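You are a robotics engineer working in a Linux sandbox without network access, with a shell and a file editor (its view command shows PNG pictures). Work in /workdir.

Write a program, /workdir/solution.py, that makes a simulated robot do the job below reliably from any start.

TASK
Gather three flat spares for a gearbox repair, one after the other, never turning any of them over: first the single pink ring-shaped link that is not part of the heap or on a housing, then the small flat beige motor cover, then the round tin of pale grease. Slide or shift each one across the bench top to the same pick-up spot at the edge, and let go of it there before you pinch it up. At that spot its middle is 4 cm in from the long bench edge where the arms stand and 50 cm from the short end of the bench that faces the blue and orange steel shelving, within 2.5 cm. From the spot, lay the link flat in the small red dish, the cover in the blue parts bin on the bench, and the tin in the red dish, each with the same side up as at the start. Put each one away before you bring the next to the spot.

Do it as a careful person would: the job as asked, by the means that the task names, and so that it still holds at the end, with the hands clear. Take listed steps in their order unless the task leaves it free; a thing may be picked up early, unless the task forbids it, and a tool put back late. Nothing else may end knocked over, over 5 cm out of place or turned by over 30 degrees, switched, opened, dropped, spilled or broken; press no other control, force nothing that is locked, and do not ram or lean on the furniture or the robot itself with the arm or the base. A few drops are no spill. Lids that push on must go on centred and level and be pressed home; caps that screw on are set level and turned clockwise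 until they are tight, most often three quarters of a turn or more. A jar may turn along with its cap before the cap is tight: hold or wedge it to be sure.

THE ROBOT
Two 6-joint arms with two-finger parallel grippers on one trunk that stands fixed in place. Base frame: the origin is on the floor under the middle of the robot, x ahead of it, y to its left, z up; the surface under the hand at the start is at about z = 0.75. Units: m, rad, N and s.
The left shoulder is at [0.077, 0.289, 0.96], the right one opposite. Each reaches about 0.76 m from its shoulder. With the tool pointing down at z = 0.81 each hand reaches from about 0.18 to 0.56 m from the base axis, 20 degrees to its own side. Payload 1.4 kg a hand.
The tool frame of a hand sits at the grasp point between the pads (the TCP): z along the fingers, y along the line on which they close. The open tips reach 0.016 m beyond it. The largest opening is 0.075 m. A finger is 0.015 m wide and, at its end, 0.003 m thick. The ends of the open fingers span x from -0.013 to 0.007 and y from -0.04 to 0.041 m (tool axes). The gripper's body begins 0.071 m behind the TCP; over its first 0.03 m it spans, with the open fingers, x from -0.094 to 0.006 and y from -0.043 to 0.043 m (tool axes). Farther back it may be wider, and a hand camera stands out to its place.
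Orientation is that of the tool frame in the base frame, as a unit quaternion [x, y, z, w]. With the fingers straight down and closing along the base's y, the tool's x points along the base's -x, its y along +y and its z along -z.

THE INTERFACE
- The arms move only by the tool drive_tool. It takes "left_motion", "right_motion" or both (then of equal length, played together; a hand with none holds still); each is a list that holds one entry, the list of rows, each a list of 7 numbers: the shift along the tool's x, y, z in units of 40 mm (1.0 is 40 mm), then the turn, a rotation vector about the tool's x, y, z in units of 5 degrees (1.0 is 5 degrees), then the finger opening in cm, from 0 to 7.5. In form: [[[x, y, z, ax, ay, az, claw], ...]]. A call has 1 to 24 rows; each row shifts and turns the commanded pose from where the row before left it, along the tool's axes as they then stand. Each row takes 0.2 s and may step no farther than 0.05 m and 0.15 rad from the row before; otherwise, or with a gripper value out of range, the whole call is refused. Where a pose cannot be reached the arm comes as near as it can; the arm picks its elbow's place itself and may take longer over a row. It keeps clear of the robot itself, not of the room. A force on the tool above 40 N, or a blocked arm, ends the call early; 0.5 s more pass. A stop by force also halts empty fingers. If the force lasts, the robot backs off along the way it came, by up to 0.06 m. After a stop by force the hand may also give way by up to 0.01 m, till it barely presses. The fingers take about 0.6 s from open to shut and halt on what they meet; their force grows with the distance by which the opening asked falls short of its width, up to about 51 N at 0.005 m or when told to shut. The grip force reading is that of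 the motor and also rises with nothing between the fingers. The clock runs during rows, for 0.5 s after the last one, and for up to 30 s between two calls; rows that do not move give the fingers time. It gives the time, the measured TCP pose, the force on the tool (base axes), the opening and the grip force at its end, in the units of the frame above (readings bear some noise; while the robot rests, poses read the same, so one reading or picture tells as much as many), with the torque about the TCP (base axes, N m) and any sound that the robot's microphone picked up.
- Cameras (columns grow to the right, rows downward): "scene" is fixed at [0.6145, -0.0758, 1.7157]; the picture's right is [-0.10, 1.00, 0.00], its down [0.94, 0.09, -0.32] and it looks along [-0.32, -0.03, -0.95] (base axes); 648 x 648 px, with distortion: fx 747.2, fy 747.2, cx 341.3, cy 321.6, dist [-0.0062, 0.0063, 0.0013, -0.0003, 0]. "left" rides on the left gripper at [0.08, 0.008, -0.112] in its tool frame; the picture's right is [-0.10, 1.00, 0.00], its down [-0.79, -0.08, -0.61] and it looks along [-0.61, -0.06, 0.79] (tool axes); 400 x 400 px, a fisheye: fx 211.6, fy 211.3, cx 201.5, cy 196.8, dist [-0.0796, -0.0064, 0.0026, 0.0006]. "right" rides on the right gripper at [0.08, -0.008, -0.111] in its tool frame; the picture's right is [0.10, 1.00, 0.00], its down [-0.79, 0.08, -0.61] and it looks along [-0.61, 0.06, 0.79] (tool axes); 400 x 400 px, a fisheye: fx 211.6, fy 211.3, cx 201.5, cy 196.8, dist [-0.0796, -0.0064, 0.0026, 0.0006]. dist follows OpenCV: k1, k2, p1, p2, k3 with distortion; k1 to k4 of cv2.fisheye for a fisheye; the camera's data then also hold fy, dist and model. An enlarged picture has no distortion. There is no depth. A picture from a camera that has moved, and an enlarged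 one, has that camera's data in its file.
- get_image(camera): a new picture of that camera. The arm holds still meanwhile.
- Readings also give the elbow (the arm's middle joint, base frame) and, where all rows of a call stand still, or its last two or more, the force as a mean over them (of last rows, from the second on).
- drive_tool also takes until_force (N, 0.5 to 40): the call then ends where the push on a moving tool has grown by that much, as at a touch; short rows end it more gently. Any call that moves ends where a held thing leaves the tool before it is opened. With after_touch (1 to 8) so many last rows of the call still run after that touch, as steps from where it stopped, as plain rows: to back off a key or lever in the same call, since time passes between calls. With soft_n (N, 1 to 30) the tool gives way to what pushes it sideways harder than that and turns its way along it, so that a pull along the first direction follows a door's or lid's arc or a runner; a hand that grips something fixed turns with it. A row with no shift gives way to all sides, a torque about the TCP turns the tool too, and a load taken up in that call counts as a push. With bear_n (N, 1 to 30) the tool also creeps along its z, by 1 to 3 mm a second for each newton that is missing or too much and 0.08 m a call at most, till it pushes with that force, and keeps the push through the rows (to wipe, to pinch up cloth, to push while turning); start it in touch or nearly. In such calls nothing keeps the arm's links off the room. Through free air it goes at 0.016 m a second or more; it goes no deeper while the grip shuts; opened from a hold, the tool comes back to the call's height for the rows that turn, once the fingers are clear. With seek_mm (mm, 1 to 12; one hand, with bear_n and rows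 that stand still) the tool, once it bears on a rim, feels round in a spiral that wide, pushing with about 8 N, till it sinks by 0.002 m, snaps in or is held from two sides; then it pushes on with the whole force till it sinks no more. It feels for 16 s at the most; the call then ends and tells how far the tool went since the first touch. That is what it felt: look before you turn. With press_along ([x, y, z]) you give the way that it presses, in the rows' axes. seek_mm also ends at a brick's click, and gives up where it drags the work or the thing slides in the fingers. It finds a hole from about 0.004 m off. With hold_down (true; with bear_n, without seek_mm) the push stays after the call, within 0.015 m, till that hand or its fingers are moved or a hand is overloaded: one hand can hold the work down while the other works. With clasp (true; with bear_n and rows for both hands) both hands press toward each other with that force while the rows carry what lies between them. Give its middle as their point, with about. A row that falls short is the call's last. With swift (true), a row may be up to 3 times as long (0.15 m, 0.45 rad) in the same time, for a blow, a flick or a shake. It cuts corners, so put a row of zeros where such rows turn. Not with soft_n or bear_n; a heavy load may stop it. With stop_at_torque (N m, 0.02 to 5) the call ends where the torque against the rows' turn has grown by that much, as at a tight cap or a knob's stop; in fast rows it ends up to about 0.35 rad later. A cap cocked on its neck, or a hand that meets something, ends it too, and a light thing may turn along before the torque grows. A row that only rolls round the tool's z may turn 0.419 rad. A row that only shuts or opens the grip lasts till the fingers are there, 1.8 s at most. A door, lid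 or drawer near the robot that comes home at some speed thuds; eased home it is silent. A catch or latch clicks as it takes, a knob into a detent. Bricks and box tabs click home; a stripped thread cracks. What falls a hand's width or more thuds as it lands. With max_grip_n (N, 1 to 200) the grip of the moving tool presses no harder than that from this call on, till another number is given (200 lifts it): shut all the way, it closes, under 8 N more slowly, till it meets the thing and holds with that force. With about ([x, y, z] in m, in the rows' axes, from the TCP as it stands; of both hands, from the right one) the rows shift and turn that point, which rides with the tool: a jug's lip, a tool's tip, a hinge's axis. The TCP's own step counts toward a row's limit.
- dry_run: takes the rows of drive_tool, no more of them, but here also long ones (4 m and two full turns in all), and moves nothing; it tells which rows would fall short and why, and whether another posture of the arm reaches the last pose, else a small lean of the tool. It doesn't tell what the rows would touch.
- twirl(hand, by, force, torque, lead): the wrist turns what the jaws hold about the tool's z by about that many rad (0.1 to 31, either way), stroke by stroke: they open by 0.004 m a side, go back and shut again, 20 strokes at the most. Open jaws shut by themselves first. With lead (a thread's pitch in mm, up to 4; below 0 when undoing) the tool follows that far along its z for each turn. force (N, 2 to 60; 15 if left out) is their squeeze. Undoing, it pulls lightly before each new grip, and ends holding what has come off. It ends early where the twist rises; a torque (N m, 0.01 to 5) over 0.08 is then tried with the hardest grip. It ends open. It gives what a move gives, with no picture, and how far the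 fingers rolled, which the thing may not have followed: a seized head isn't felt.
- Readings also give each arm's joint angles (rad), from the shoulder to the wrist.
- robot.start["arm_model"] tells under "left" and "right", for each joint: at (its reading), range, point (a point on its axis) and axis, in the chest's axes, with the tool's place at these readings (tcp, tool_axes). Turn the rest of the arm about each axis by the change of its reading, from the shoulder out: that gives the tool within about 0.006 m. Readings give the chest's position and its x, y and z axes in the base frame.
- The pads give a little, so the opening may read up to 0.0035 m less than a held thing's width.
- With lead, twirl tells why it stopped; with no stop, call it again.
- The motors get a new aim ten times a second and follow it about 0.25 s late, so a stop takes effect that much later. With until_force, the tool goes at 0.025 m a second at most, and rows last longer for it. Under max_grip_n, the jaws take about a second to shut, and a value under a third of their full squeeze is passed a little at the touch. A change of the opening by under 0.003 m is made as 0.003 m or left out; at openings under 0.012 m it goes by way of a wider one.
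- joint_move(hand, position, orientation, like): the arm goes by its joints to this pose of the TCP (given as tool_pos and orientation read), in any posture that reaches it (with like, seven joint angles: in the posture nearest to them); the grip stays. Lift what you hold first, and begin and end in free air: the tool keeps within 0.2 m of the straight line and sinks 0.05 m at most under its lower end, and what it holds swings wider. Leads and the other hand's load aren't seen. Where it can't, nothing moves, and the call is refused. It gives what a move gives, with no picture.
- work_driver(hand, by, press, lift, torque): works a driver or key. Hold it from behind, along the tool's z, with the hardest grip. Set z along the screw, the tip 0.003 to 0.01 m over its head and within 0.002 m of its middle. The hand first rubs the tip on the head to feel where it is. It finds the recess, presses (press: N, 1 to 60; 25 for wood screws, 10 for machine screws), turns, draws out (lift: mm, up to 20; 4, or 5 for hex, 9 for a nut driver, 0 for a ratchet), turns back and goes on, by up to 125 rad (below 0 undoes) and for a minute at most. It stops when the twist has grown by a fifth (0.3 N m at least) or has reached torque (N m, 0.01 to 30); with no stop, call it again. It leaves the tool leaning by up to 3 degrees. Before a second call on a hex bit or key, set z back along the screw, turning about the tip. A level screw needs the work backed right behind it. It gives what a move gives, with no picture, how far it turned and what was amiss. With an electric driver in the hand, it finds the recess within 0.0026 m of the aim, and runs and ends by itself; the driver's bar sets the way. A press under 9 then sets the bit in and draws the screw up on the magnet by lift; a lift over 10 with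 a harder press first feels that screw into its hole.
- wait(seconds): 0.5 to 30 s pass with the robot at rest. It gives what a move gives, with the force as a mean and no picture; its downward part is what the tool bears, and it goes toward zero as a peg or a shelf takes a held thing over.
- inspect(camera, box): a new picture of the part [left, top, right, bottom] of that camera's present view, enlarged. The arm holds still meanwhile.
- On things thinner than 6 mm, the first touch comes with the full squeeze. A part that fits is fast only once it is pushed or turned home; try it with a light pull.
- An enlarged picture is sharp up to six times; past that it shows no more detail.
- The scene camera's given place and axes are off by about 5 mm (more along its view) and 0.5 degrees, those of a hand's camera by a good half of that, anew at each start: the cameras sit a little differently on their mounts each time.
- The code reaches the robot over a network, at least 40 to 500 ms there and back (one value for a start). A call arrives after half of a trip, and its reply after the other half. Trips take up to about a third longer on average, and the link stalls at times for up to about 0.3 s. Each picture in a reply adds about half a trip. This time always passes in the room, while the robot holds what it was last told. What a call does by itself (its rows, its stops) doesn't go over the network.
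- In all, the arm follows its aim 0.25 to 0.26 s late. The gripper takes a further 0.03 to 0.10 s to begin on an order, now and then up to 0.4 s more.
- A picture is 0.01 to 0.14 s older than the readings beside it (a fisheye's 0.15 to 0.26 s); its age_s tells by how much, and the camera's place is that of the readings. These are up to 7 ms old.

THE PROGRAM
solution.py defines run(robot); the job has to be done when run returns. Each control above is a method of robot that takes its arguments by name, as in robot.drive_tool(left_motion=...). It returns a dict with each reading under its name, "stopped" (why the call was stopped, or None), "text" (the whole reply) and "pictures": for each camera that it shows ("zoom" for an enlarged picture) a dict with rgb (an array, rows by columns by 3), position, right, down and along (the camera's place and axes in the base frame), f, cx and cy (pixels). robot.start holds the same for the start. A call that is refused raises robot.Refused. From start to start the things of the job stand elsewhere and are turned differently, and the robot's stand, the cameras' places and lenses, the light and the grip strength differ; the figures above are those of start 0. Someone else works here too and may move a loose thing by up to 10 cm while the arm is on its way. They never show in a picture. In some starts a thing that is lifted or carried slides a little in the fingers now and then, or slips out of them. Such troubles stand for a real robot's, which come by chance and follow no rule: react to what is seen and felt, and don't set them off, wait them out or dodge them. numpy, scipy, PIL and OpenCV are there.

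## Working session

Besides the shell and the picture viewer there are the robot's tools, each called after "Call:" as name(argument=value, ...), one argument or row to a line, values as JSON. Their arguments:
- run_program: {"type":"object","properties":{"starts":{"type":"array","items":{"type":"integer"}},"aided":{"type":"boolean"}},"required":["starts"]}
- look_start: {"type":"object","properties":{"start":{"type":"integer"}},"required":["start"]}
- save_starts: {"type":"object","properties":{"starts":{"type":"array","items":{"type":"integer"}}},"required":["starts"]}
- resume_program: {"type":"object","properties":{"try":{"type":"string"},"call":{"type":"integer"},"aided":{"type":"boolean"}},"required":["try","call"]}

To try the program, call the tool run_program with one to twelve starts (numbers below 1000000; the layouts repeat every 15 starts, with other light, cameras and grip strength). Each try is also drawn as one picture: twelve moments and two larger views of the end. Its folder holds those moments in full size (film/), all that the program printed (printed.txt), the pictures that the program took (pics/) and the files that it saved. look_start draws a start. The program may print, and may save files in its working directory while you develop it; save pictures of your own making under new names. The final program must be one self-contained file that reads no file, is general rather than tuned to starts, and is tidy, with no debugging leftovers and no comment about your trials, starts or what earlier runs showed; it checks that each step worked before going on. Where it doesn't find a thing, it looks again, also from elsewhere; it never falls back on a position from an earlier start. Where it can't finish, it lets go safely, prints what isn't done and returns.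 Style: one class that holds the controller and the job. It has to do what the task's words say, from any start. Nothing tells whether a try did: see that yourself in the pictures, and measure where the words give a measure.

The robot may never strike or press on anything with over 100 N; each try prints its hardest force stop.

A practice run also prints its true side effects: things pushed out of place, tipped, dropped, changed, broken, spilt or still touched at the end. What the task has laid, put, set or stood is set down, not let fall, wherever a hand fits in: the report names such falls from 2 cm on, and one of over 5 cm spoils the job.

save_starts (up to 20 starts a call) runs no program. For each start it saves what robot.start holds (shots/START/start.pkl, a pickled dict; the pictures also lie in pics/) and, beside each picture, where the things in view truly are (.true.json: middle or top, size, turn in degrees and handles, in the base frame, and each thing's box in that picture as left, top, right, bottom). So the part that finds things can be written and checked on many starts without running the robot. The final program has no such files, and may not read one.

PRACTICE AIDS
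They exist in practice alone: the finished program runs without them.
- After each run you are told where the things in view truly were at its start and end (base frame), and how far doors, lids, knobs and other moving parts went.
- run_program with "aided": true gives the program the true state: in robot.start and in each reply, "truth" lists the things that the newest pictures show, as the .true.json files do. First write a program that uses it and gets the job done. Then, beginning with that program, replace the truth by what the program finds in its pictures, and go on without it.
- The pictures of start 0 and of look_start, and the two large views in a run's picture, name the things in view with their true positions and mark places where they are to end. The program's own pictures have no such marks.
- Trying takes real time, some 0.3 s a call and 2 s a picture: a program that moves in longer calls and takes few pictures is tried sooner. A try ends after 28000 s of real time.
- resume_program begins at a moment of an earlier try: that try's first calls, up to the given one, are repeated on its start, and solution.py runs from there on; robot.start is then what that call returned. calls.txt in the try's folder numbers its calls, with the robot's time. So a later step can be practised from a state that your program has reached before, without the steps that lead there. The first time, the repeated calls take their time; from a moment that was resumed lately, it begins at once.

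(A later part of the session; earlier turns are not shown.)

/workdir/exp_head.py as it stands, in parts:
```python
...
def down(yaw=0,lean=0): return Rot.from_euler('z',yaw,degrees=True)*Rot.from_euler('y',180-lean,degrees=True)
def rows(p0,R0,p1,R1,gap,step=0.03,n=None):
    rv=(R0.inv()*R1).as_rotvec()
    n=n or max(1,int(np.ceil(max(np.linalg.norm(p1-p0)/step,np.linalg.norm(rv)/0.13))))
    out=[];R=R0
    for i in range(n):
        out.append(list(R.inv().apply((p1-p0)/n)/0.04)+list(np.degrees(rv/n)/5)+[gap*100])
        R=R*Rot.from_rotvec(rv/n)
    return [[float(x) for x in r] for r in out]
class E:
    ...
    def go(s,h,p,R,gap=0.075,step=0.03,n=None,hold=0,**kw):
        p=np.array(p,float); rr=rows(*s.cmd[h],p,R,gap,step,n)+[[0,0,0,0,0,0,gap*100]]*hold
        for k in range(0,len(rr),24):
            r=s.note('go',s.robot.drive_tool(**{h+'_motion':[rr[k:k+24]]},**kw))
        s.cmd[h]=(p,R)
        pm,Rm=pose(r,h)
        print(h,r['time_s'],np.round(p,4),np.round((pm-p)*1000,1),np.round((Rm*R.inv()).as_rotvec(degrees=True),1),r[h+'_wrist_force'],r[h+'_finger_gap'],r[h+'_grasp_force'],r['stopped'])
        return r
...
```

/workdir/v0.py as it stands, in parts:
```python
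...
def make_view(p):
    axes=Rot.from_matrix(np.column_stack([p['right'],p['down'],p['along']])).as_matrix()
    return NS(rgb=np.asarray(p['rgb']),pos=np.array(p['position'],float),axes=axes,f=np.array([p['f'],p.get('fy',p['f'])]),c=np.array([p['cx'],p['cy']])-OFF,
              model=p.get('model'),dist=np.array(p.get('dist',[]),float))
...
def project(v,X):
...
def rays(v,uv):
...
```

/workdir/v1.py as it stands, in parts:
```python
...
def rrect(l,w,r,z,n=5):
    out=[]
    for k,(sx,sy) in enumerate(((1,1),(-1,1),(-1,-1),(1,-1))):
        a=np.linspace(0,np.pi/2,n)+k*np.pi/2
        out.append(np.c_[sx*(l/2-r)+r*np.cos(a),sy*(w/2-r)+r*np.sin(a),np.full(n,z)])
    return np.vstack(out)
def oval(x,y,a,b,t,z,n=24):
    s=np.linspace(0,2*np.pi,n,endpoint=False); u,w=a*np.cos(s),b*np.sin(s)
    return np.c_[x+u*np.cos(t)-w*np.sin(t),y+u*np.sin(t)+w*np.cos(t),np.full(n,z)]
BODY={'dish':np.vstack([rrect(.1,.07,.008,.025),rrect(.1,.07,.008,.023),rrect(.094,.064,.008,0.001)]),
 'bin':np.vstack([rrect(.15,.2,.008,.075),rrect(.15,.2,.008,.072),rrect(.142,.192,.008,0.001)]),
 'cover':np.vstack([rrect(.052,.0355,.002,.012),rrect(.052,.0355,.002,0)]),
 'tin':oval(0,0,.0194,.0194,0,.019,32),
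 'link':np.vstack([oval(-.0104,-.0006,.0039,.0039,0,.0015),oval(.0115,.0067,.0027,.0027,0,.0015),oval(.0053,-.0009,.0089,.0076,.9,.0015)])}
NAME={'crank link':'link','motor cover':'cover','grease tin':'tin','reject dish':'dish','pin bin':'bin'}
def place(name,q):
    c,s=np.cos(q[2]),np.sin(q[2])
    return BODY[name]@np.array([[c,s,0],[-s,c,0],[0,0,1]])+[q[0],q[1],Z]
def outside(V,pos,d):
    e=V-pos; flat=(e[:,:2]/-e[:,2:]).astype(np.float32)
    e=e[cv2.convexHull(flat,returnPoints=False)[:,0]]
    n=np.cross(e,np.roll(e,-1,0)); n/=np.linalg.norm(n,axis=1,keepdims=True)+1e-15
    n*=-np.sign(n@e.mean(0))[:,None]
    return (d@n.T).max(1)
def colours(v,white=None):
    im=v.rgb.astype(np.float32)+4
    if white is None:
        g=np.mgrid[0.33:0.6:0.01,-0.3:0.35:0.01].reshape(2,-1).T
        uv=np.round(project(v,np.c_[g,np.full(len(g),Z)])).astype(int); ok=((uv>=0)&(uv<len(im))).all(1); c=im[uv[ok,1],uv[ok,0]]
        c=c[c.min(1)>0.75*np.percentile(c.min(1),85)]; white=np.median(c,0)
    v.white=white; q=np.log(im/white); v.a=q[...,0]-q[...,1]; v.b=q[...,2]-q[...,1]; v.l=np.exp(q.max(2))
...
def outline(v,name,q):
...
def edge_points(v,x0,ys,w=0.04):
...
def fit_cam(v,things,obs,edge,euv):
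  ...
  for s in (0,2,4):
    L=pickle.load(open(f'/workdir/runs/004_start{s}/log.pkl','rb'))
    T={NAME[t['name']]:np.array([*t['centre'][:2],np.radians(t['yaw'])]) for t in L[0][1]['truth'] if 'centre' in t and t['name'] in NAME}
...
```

View /workdir/view/h.png

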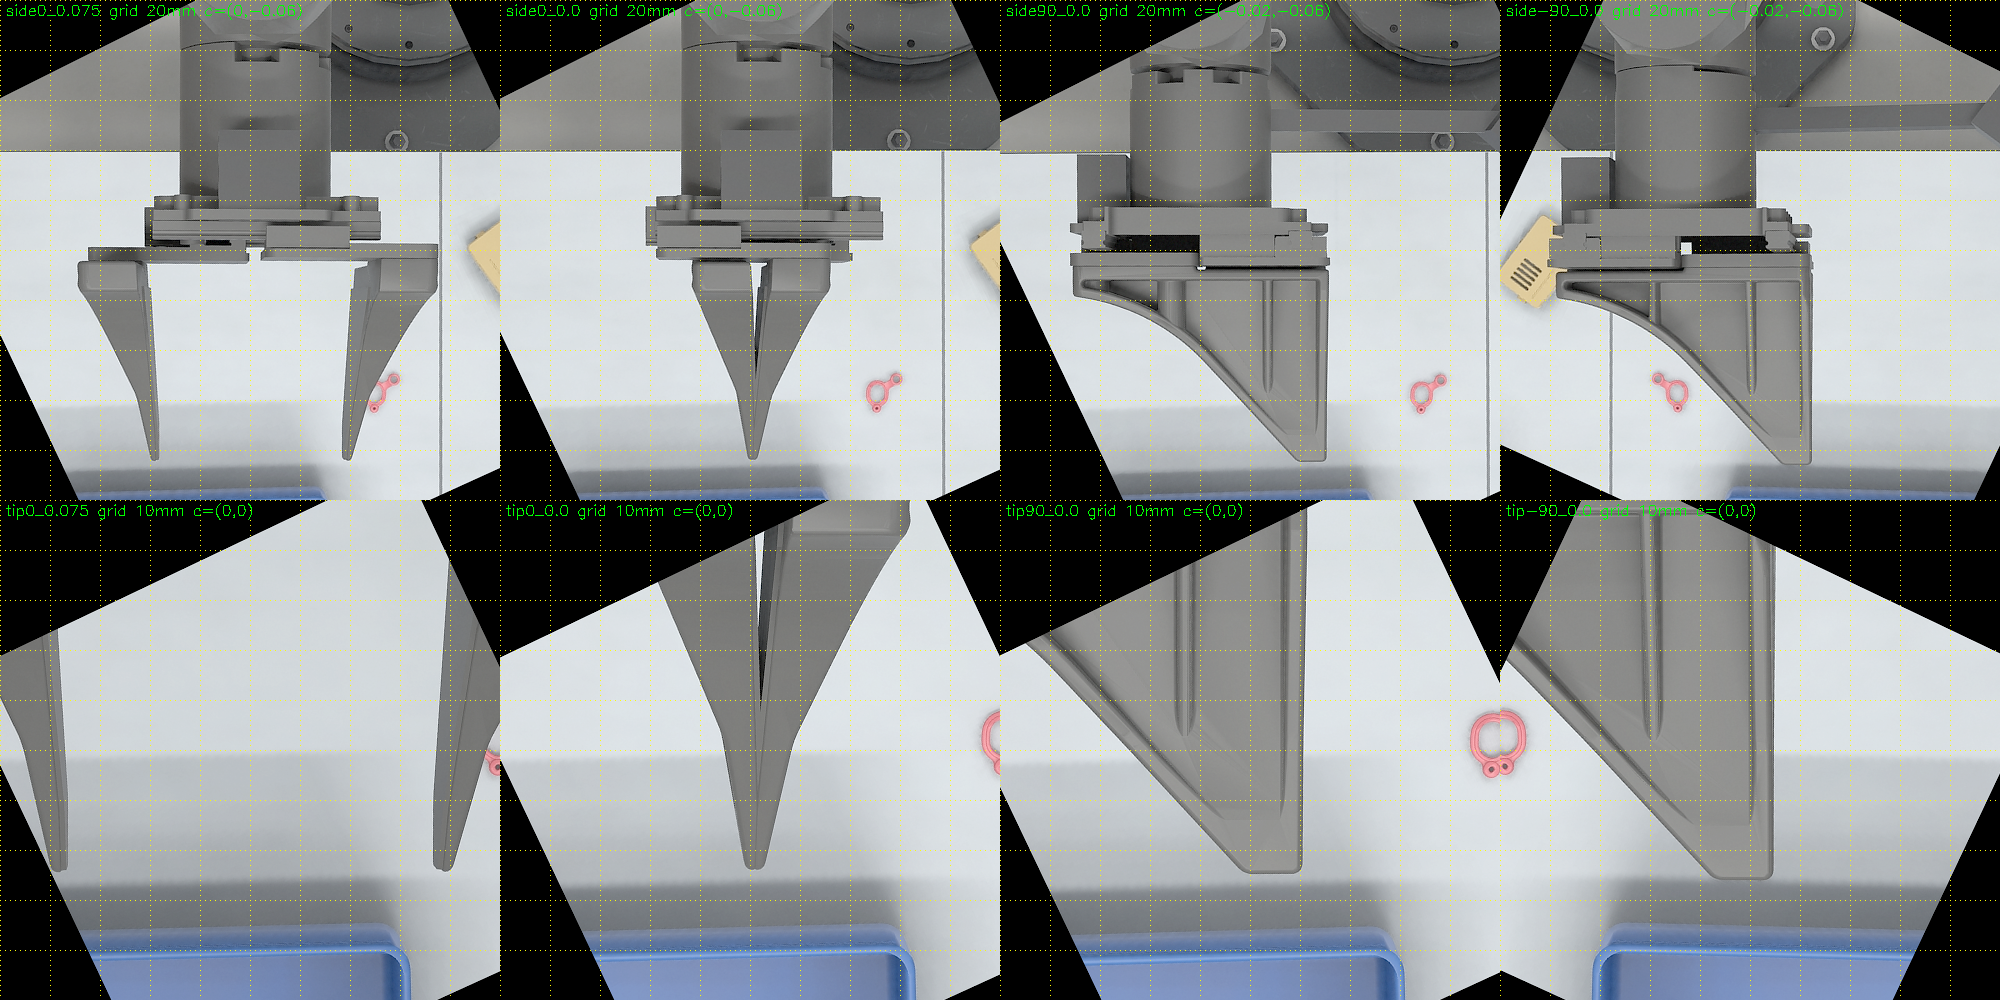

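View /workdir/view/h2.png

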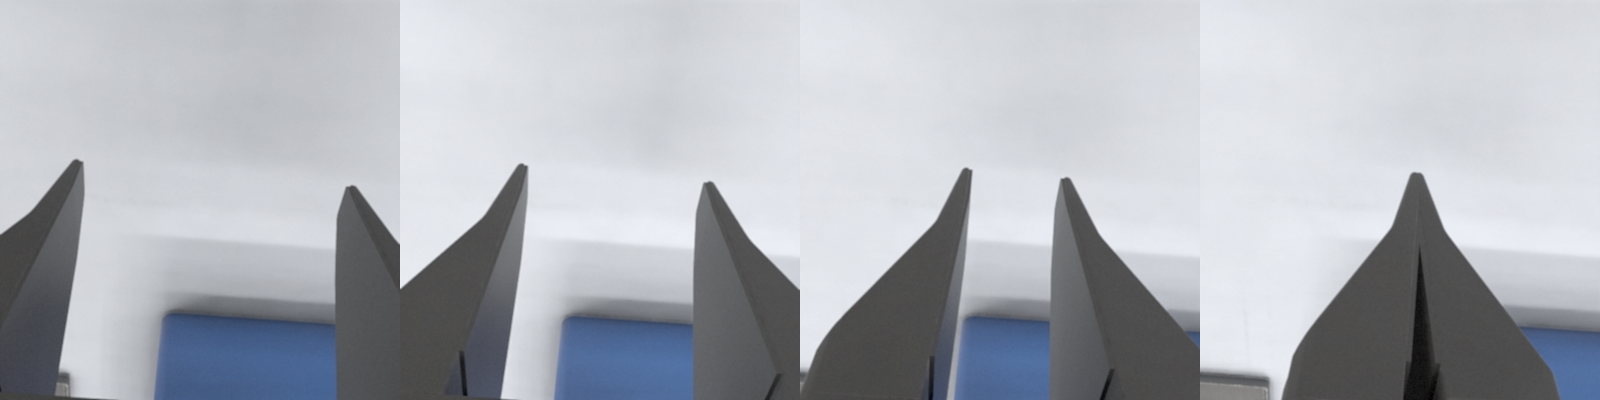

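```bash
cd /workdir
python3 - <<'EOF'
from v0 import *
ims=[]
for i in (0,8,7,13):
    v=make_view(pickle.load(open(f'shots/{i}/start.pkl','rb'))['pictures']['scene'])
    im=(255*(v.rgb/255.)**.5).astype(np.uint8).copy()
    for z,col in ((0.893,(255,0,0)),(0.853,(0,255,0))):
        for x in (0.14,0.18):
            for p in project(v,np.c_[np.full(41,x),np.linspace(-.4,.4,41),np.full(41,z)]): cv2.circle(im,(int(p[0]),int(p[1])),1,col,-1)
    ims.append(im)
cv2.imwrite('view/h.png',np.vstack([np.hstack(ims[:2]),np.hstack(ims[2:])])[...,::-1])
EOF
cat exp_head.py > solution.py; cat >> solution.py <<'EOF'
def run(robot):
    e=E(robot)
    e.go('left',[0.25,0.45,1.0],down())
    e.go('right',[0.33,-0.1,0.9],down())
    out=[]
    for gap in (0.055,):
      for yaw in (0,30,50,70,90,110,-30,-60):
        line=[]
        for x in (0.29,0.28,0.27,0.26,0.25,0.24,0.23,0.22,0.21,0.20,0.19):
            p0,R0=e.cmd['right']; R=down(yaw); a=np.array([0.33,-0.1,0.768])
            rr=rows(p0,R0,a,R,gap,n=1)+rows(a,R,np.array([x,-0.1,0.768]),R,gap,n=1)
            t=robot.dry_run(right_motion=[rr])['text']
            if 'short' in t: out.append(f'{yaw} {x} {t[:170]}'); break
        else: out.append(f'{yaw} all ok {t[:100]}')
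    print('\n'.join(out))
EOF
```

```text
(no output)
```

View /workdir/view/h.png

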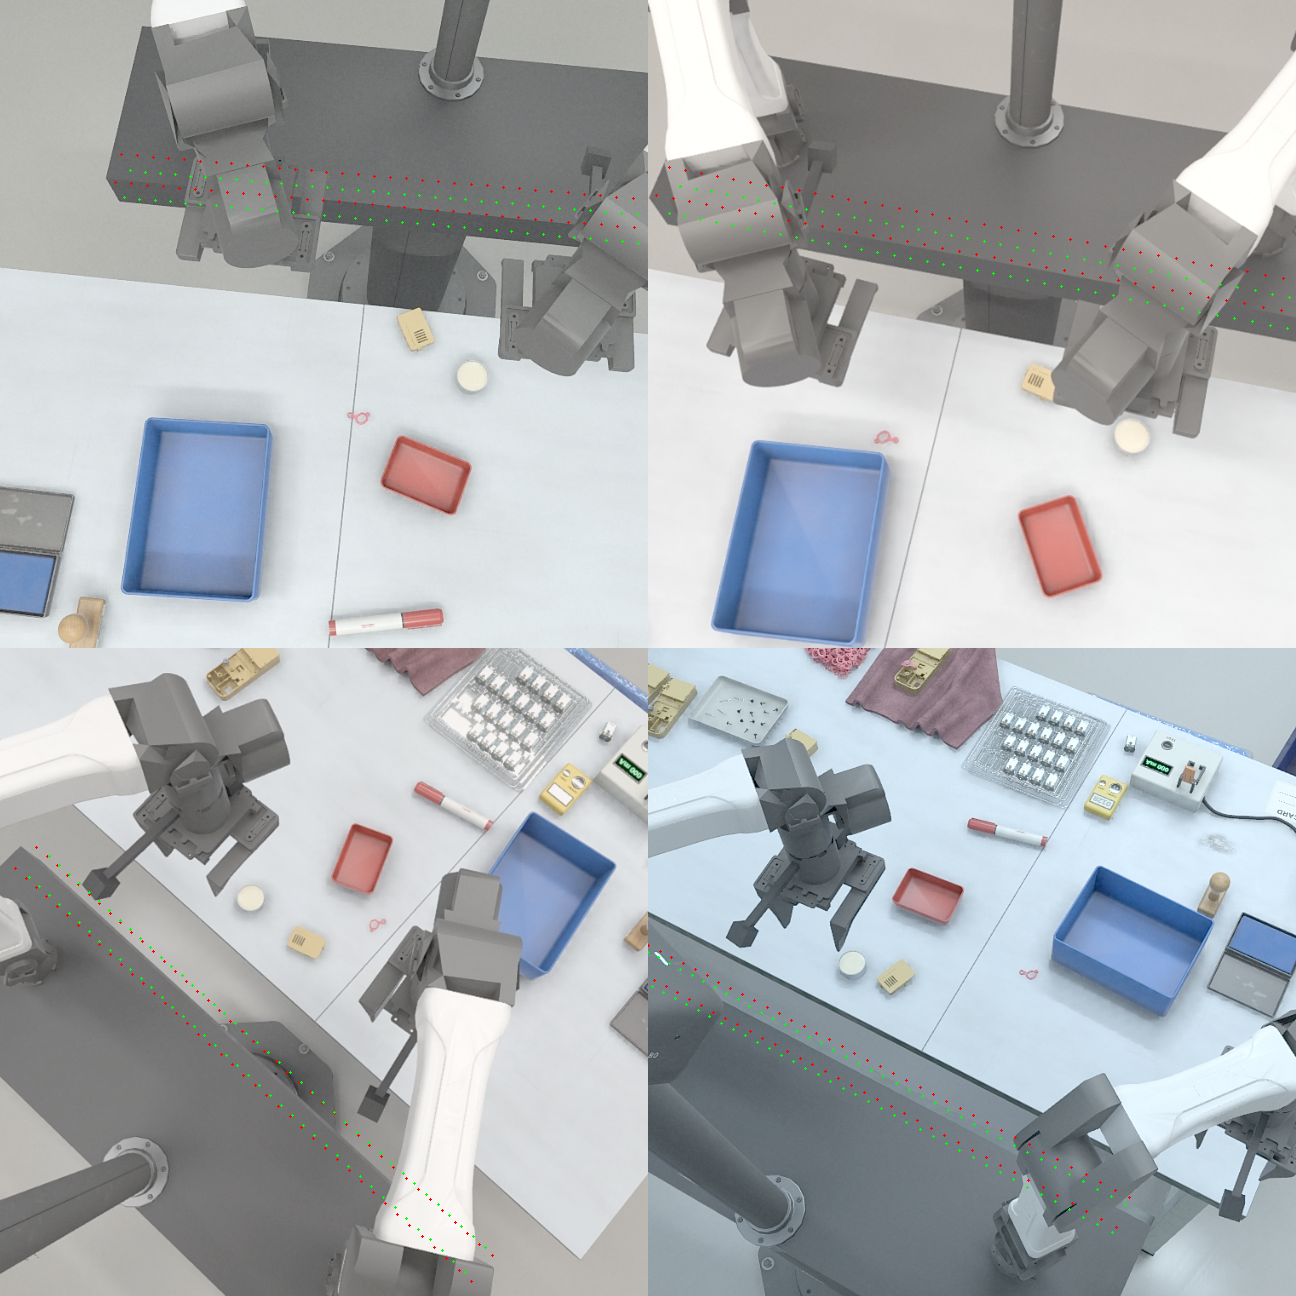

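Call:
run_program(
  starts=[4],
  aided=true,
)

```text
start 4: the program ran to its end; ended at 12 s after 74 calls; force stops 0; side effects: none; picture: runs/006_start4/film.png
truly, at the start (base frame, m): crank link middle [0.362, -0.142, 0.752], turned -179.0 degrees; bare bench strip top [0.345, 0.3, 0.75], turned 90.0 degrees; reject dish top [0.427, 0.019, 0.754], turned 58.0 degrees; motor cover middle [0.266, 0.013, 0.756], turned 40.0 degrees; pin bin top [0.508, -0.19, 0.754], turned -5.0 degrees; grease tin middle [0.316, 0.084, 0.76], turned 87.0 degrees; reject dish middle [0.427, 0.019, 0.762], turned 58.0 degrees; pin bin middle [0.508, -0.19, 0.787], turned -5.0 degrees; marker pen middle [0.61, 0.03, 0.759], turned 102.0 degrees; rubber stamp middle [0.65, -0.32, 0.789], turned -180.0 degrees; ink pad middle [0.575, -0.425, 0.758], turned 90.0 degrees
truly, at the end (base frame, m): crank link middle [0.362, -0.142, 0.752], turned -179.0 degrees; bare bench strip top [0.345, 0.3, 0.75], turned 90.0 degrees; reject dish top [0.427, 0.019, 0.754], turned 58.0 degrees; motor cover middle [0.266, 0.013, 0.756], turned 40.0 degrees; pin bin top [0.508, -0.19, 0.754], turned -5.0 degrees; grease tin middle [0.316, 0.084, 0.76], turned 87.0 degrees; reject dish middle [0.427, 0.019, 0.762], turned 58.0 degrees; pin bin middle [0.508, -0.19, 0.787], turned -5.0 degrees; marker pen middle [0.61, 0.03, 0.759], turned 102.0 degrees; bare housing middle [0.561, 0.446, 0.761], turned 81.0 degrees; rubber stamp middle [0.65, -0.32, 0.789], turned -180.0 degrees; toy motor middle [0.727, 0.006, 0.772], turned 91.0 degrees; toy motor middle [0.726, 0.031, 0.772], turned 92.0 degrees; ink pad middle [0.575, -0.425, 0.758], turned 90.0 degrees;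 toy motor middle [0.725, 0.056, 0.772], turned 91.0 degrees; piece counter middle [0.75, -0.085, 0.759], turned 90.0 degrees
left 3.0 [0.25 0.45 1.  ] [-1.1  1.5 -0.5] [ 0.3  0.  -0.1] [0.5, -1.0, -1.3] 0.0751 0.2 None
right 4.8 [ 0.33 -0.1   0.9 ] [-2.4 -2.   2.1] [0.2 0.3 0.5] [-6.3, -3.7, -1.0] 0.0751 0.0 None
0 all ok every row is in reach
30 0.19 right hand would fall short: row 2 (row 2: the arm would meet the robot's body; short by 0.012 m and 0.0 rad; no clear posture reaches the last pose from here; it does wi
50 0.21 right hand would fall short: row 2 (row 2: the arm would meet the robot's body; short by 0.006 m and 0.0 rad; no clear posture reaches the last pose from here; it does wi
70 0.22 right hand would fall short: row 2 (row 2: the arm would meet the robot's body; short by 0.006 m and 0.0 rad; no clear posture reaches the last pose from here; it does wi
90 0.22 right hand would fall short: row 2 (row 2: the arm would meet the robot's body; short by 0.007 m and 0.0 rad; no clear posture reaches the last pose from here; it does wi
110 0.25 right hand would fall short: row 2 (row 2: the arm would meet the robot's body; short by 0.005 m and 0.0 rad; no clear posture reaches the last pose from here; it does wi
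-30 0.19 right hand would fall short: row 2 (row 2: the arm would meet the robot's body; short by 0.01 m and 0.0 rad; no clear posture reaches the last pose from here; it does wit
-60 0.21 right hand would fall short: row 2 (row 2: the arm would meet the robot's body; short by 0.01 m and 0.0 rad; no clear posture reaches the last pose from here; it does wit
```

Call:
save_starts(
  starts=[20,21,22,23,24,25,26,27,28,29,30,31,32,33,34,35,36,37,38,39],
)

```text
shots/20: start.pkl, pics/000_scene.true.json, pics/000_right.true.json, pics/000_left.true.json
shots/21: start.pkl, pics/000_scene.true.json, pics/000_right.true.json, pics/000_left.true.json
shots/22: start.pkl, pics/000_scene.true.json, pics/000_right.true.json, pics/000_left.true.json
shots/23: start.pkl, pics/000_scene.true.json, pics/000_right.true.json, pics/000_left.true.json
shots/24: start.pkl, pics/000_scene.true.json, pics/000_right.true.json, pics/000_left.true.json
shots/25: start.pkl, pics/000_scene.true.json, pics/000_right.true.json, pics/000_left.true.json
shots/26: start.pkl, pics/000_scene.true.json, pics/000_right.true.json, pics/000_left.true.json
shots/27: start.pkl, pics/000_scene.true.json, pics/000_right.true.json, pics/000_left.true.json
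shots/28: start.pkl, pics/000_scene.true.json, pics/000_right.true.json, pics/000_left.true.json
shots/29: start.pkl, pics/000_scene.true.json, pics/000_right.true.json, pics/000_left.true.json
shots/30: start.pkl, pics/000_scene.true.json, pics/000_right.true.json, pics/000_left.true.json
shots/31: start.pkl, pics/000_scene.true.json, pics/000_right.true.json, pics/000_left.true.json
shots/32: start.pkl, pics/000_scene.true.json, pics/000_right.true.json, pics/000_left.true.json
shots/33: start.pkl, pics/000_scene.true.json, pics/000_right.true.json, pics/000_left.true.json
shots/34: start.pkl, pics/000_scene.true.json, pics/000_right.true.json, pics/000_left.true.json
shots/35: start.pkl, pics/000_scene.true.json, pics/000_right.true.json, pics/000_left.true.json
shots/36: start.pkl, pics/000_scene.true.json, pics/000_right.true.json, pics/000_left.true.json
shots/37: start.pkl, pics/000_scene.true.json, pics/000_right.true.json, pics/000_left.true.json
shots/38: start.pkl, pics/000_scene.true.json, pics/000_right.true.json, pics/000_left.true.json
shots/39: start.pkl, pics/000_scene.true.json, pics/000_right.true.json, pics/000_left.true.json
```

Call:
save_starts(
  starts=[40,41,42,43,44,45,46,47,48,49,50,51,52,53,54,55,56,57,58,59],
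)

```text
shots/40: start.pkl, pics/000_scene.true.json, pics/000_right.true.json, pics/000_left.true.json
shots/41: start.pkl, pics/000_scene.true.json, pics/000_right.true.json, pics/000_left.true.json
shots/42: start.pkl, pics/000_scene.true.json, pics/000_right.true.json, pics/000_left.true.json
shots/43: start.pkl, pics/000_scene.true.json, pics/000_right.true.json, pics/000_left.true.json
shots/44: start.pkl, pics/000_scene.true.json, pics/000_right.true.json, pics/000_left.true.json
shots/45: start.pkl, pics/000_scene.true.json, pics/000_right.true.json, pics/000_left.true.json
shots/46: start.pkl, pics/000_scene.true.json, pics/000_right.true.json, pics/000_left.true.json
shots/47: start.pkl, pics/000_scene.true.json, pics/000_right.true.json, pics/000_left.true.json
shots/48: start.pkl, pics/000_scene.true.json, pics/000_right.true.json, pics/000_left.true.json
shots/49: start.pkl, pics/000_scene.true.json, pics/000_right.true.json, pics/000_left.true.json
shots/50: start.pkl, pics/000_scene.true.json, pics/000_right.true.json, pics/000_left.true.json
shots/51: start.pkl, pics/000_scene.true.json, pics/000_right.true.json, pics/000_left.true.json
shots/52: start.pkl, pics/000_scene.true.json, pics/000_right.true.json, pics/000_left.true.json
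shots/53: start.pkl, pics/000_scene.true.json, pics/000_right.true.json, pics/000_left.true.json
shots/54: start.pkl, pics/000_scene.true.json, pics/000_right.true.json, pics/000_left.true.json
shots/55: start.pkl, pics/000_scene.true.json, pics/000_right.true.json, pics/000_left.true.json
shots/56: start.pkl, pics/000_scene.true.json, pics/000_right.true.json, pics/000_left.true.json
shots/57: start.pkl, pics/000_scene.true.json, pics/000_right.true.json, pics/000_left.true.json
shots/58: start.pkl, pics/000_scene.true.json, pics/000_right.true.json, pics/000_left.true.json
shots/59: start.pkl, pics/000_scene.true.json, pics/000_right.true.json, pics/000_left.true.json
```

```bash
cd /workdir
cat > fitdims.py <<'EOF'
from v1 import *
import v1
# refine body dimensions on hand views
obsall=[]
for s in (0,2,4):
    L=pickle.load(open(f'/workdir/runs/004_start{s}/log.pkl','rb'))
    T={NAME[t['name']]:np.array([*t['centre'][:2],np.radians(t['yaw'])]) for t in L[0][1]['truth'] if 'centre' in t and t['name'] in NAME}
    ex=[t for t in L[0][1]['truth'] if 'strip' in t['name']][0]['top'][0]-0.135
    edge=np.array([[ex,-.3,Z],[ex,.3,Z]]); k=0; ims=[]
    for tag,r,rd in L:
        if tag in('left','right'):
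            k+=1
            if k not in (2,3,9,17,21,22,28,36): continue
            v=make_view(r['pictures'][tag]); colours(v)
            obs={n:outline(v,n,T[n]) for n in T}; euv=edge_points(v,ex,np.arange(-.4,.5,.02))
            x,o=fit_cam(v,T,obs,edge,euv)
            v.pos=v.pos+x[:3]; v.axes=Rot.from_rotvec(x[3:]).as_matrix()@v.axes
            im=cv2.resize(v.rgb,None,fx=3,fy=3,interpolation=cv2.INTER_CUBIC)
            for n in T:
                h=cv2.convexHull(((project(v,place(n,T[n]))+.5)*3-.5).astype(np.float32))
                for p in h[:,0]: cv2.circle(im,(int(p[0]),int(p[1])),1,(0,255,0),-1)
                for p in (obs[n]+.5)*3-.5: cv2.circle(im,(int(p[0]),int(p[1])),1,(255,255,0),-1)
            if s==0 and k in(2,22): ims.append(im[:900])
    if ims: cv2.imwrite('view/h.png',np.hstack(ims)[:,200:2200,::-1])
EOF
python3 fitdims.py
```

```text
(no output)
```

View /workdir/view/h.png

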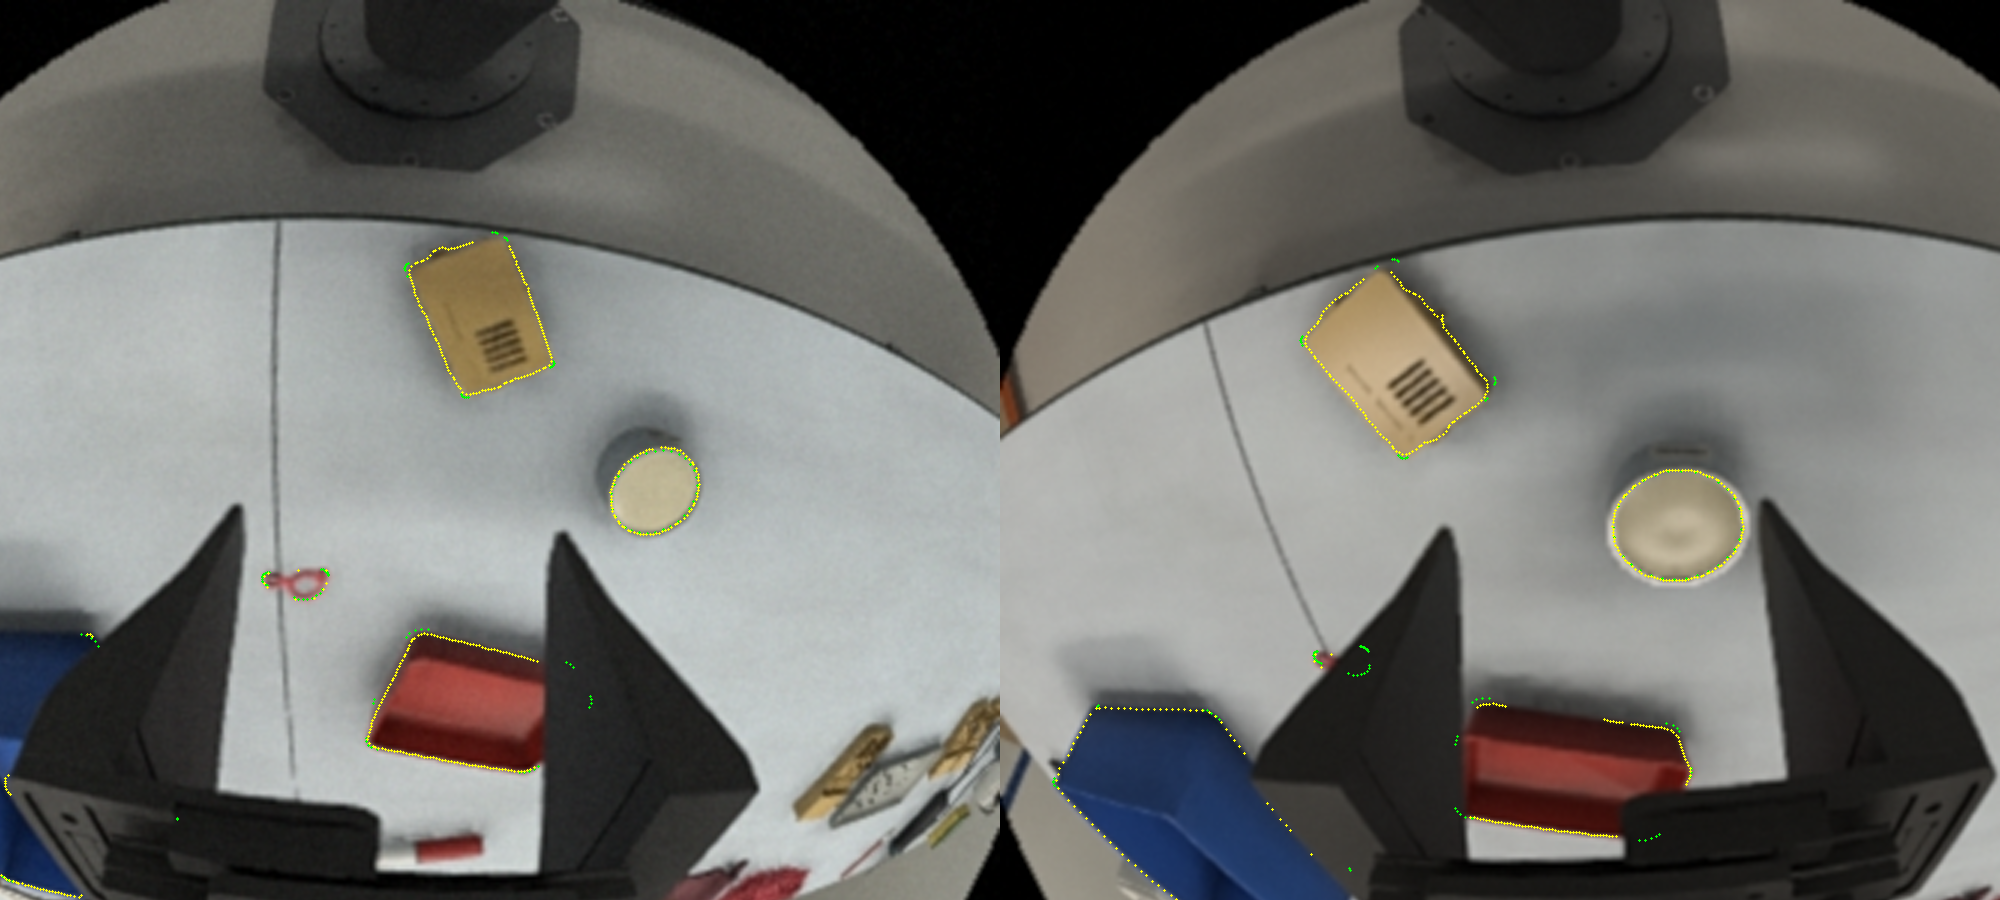

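```bash
cd /workdir; cat > fitdims.py <<'EOF'
from v1 import *
import v1
V=[];TT={}
for s in (0,2,4):
    L=pickle.load(open(f'/workdir/runs/004_start{s}/log.pkl','rb'))
    T={NAME[t['name']]:np.array([*t['centre'][:2],np.radians(t['yaw'])]) for t in L[0][1]['truth'] if 'centre' in t and t['name'] in NAME}; TT[s]=T
    ex=[t for t in L[0][1]['truth'] if 'strip' in t['name']][0]['top'][0]-0.135
    edge=np.array([[ex,-.3,Z],[ex,.3,Z]]); k=0
    for tag,r,rd in L:
        if tag in('left','right'):
            k+=1
            if k not in (2,3,5,7,9,12,17,19,21,22,24,26,28,31,36,38): continue
            v=make_view(r['pictures'][tag]); colours(v)
            V.append((s,v,{n:outline(v,n,T[n]) for n in T},edge,edge_points(v,ex,np.arange(-.4,.5,.02))))
P={'dish':[100,70,8,92,62],'bin':[150,200,8,142,192],'cover':[52,35.5,3,0,0],'tin':[19.4,19]}
def mk(n,p):
    p=np.array(p)/1000
    if n=='dish': return np.vstack([rrect(p[0],p[1],p[2],.025),rrect(p[3],p[4],p[2],0)])
    if n=='bin': return np.vstack([rrect(p[0],p[1],p[2],.075),rrect(p[3],p[4],p[2],0)])
    if n=='cover': return np.vstack([rrect(p[0],p[1],.002,.012),rrect(p[0],p[1],.002,p[2])])+[p[3],p[4],0]
    return oval(0,0,p[0],p[0],0,p[1],32)
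for it in range(3):
    for n in P: BODY[n]=mk(n,P[n])
    X=[fit_cam(v,TT[s],obs,edge,e)[0] for s,v,obs,edge,e in V]
    for n in P:
        D=[(s,v.pos+x[:3],rays(v,obs[n])@(Rot.from_rotvec(x[3:]).as_matrix()@v.axes).T) for (s,v,obs,_,_),x in zip(V,X) if len(obs[n])]
        def res(p):
            BODY[n]=mk(n,p); return np.concatenate([outside(place(n,TT[s][n]),c,d)*211 for s,c,d in D])
        r=least_squares(res,P[n],loss='cauchy',f_scale=.5,diff_step=None,max_nfev=15); P[n]=r.x; BODY[n]=mk(n,r.x)
        print(n,np.round(r.x,1),np.round(np.median(abs(r.fun)),2),end=' | ')
    print()
EOF
time python3 fitdims.py
python3 - <<'EOF'
from v0 import *
import v1
# pixel convention and exposure: zoom against full picture
L=pickle.load(open('/workdir/runs/005_start2/log.pkl','rb')); D={t:r for t,r,_ in L}
L0=pickle.load(open('/workdir/runs/004_start0/log.pkl','rb')); D0={t:r for t,r,_ in L0}
for a,b in((D['hand_right_0.05']['pictures']['zoom'],D['full_right_0.05']['pictures']['right']),(D['hand_left_0.05']['pictures']['zoom'],D['full_left_0.05']['pictures']['left']),(D0['reject dish']['pictures']['zoom'],D0['scene']['pictures']['scene']),(D0['motor cover']['pictures']['zoom'],D0['scene']['pictures']['scene'])):
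    z,f=make_view(a),make_view(b); n=len(z.rgb); uv=np.mgrid[:n,:n][::-1].reshape(2,-1).T.astype(float)
    w=cv2.remap(f.rgb,project(f,z.pos+rays(z,uv)@z.axes.T).reshape(n,n,2).astype(np.float32),None,cv2.INTER_CUBIC)
    g=lambda i: cv2.GaussianBlur(i.astype(np.float32).mean(2),(0,0),3)
    M=cv2.findTransformECC(g(z.rgb),g(w),np.eye(2,3,dtype=np.float32),cv2.MOTION_TRANSLATION)[1]; k=z.f[0]/f.f[0]
    print('scale',round(k,2),'shift',M[:,2],'expected if corner-origin',-(k-1)/2,'exposure',z.rgb.mean((0,1))/w.mean((0,1)))
EOF
```

```text
dish [99.6 69.4  5.4 86.5 56.9] 0.27 | bin [148.9 199.2   5.1 141.5 191.6] 0.28 | cover [51.6 34.9  4.   0.  -0. ] 0.35 | tin [20.  19.3] 0.22 | 
dish [99.5 69.3  5.2 85.9 56.4] 0.22 | bin [148.  198.7   3.8 141.3 191.8] 0.27 | cover [51.6 34.9  4.5  0.1  0. ] 0.34 | tin [20.1 19.4] 0.16 | 
dish [99.5 69.4  5.2 85.7 56.3] 0.22 | bin [147.3 198.4   3.2 141.3 191.9] 0.26 | cover [51.6 34.9  4.7  0.1  0. ] 0.33 | tin [20.1 19.5] 0.16 | 
scale 2.51 shift [-1.5709623 -0.3368437] expected if corner-origin -0.7559073724007561 exposure [1.11805753 1.1183711  1.11908992]
scale 2.51 shift [-1.3762965 -1.0147077] expected if corner-origin -0.7559073724007561 exposure [1.07729387 1.07741779 1.07759809]
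scale 5.1 shift [-1.5465378 -1.2827668] expected if corner-origin -2.0501873661670236 exposure [0.82958303 0.82368977 0.82317688]
scale 7.28 shift [-2.038987  -3.5650089] expected if corner-origin -3.139587794432548 exposure [0.86077562 0.86170831 0.86095521]
real	0m12.752s
user	0m11.823s
sys	0m0.423s
```

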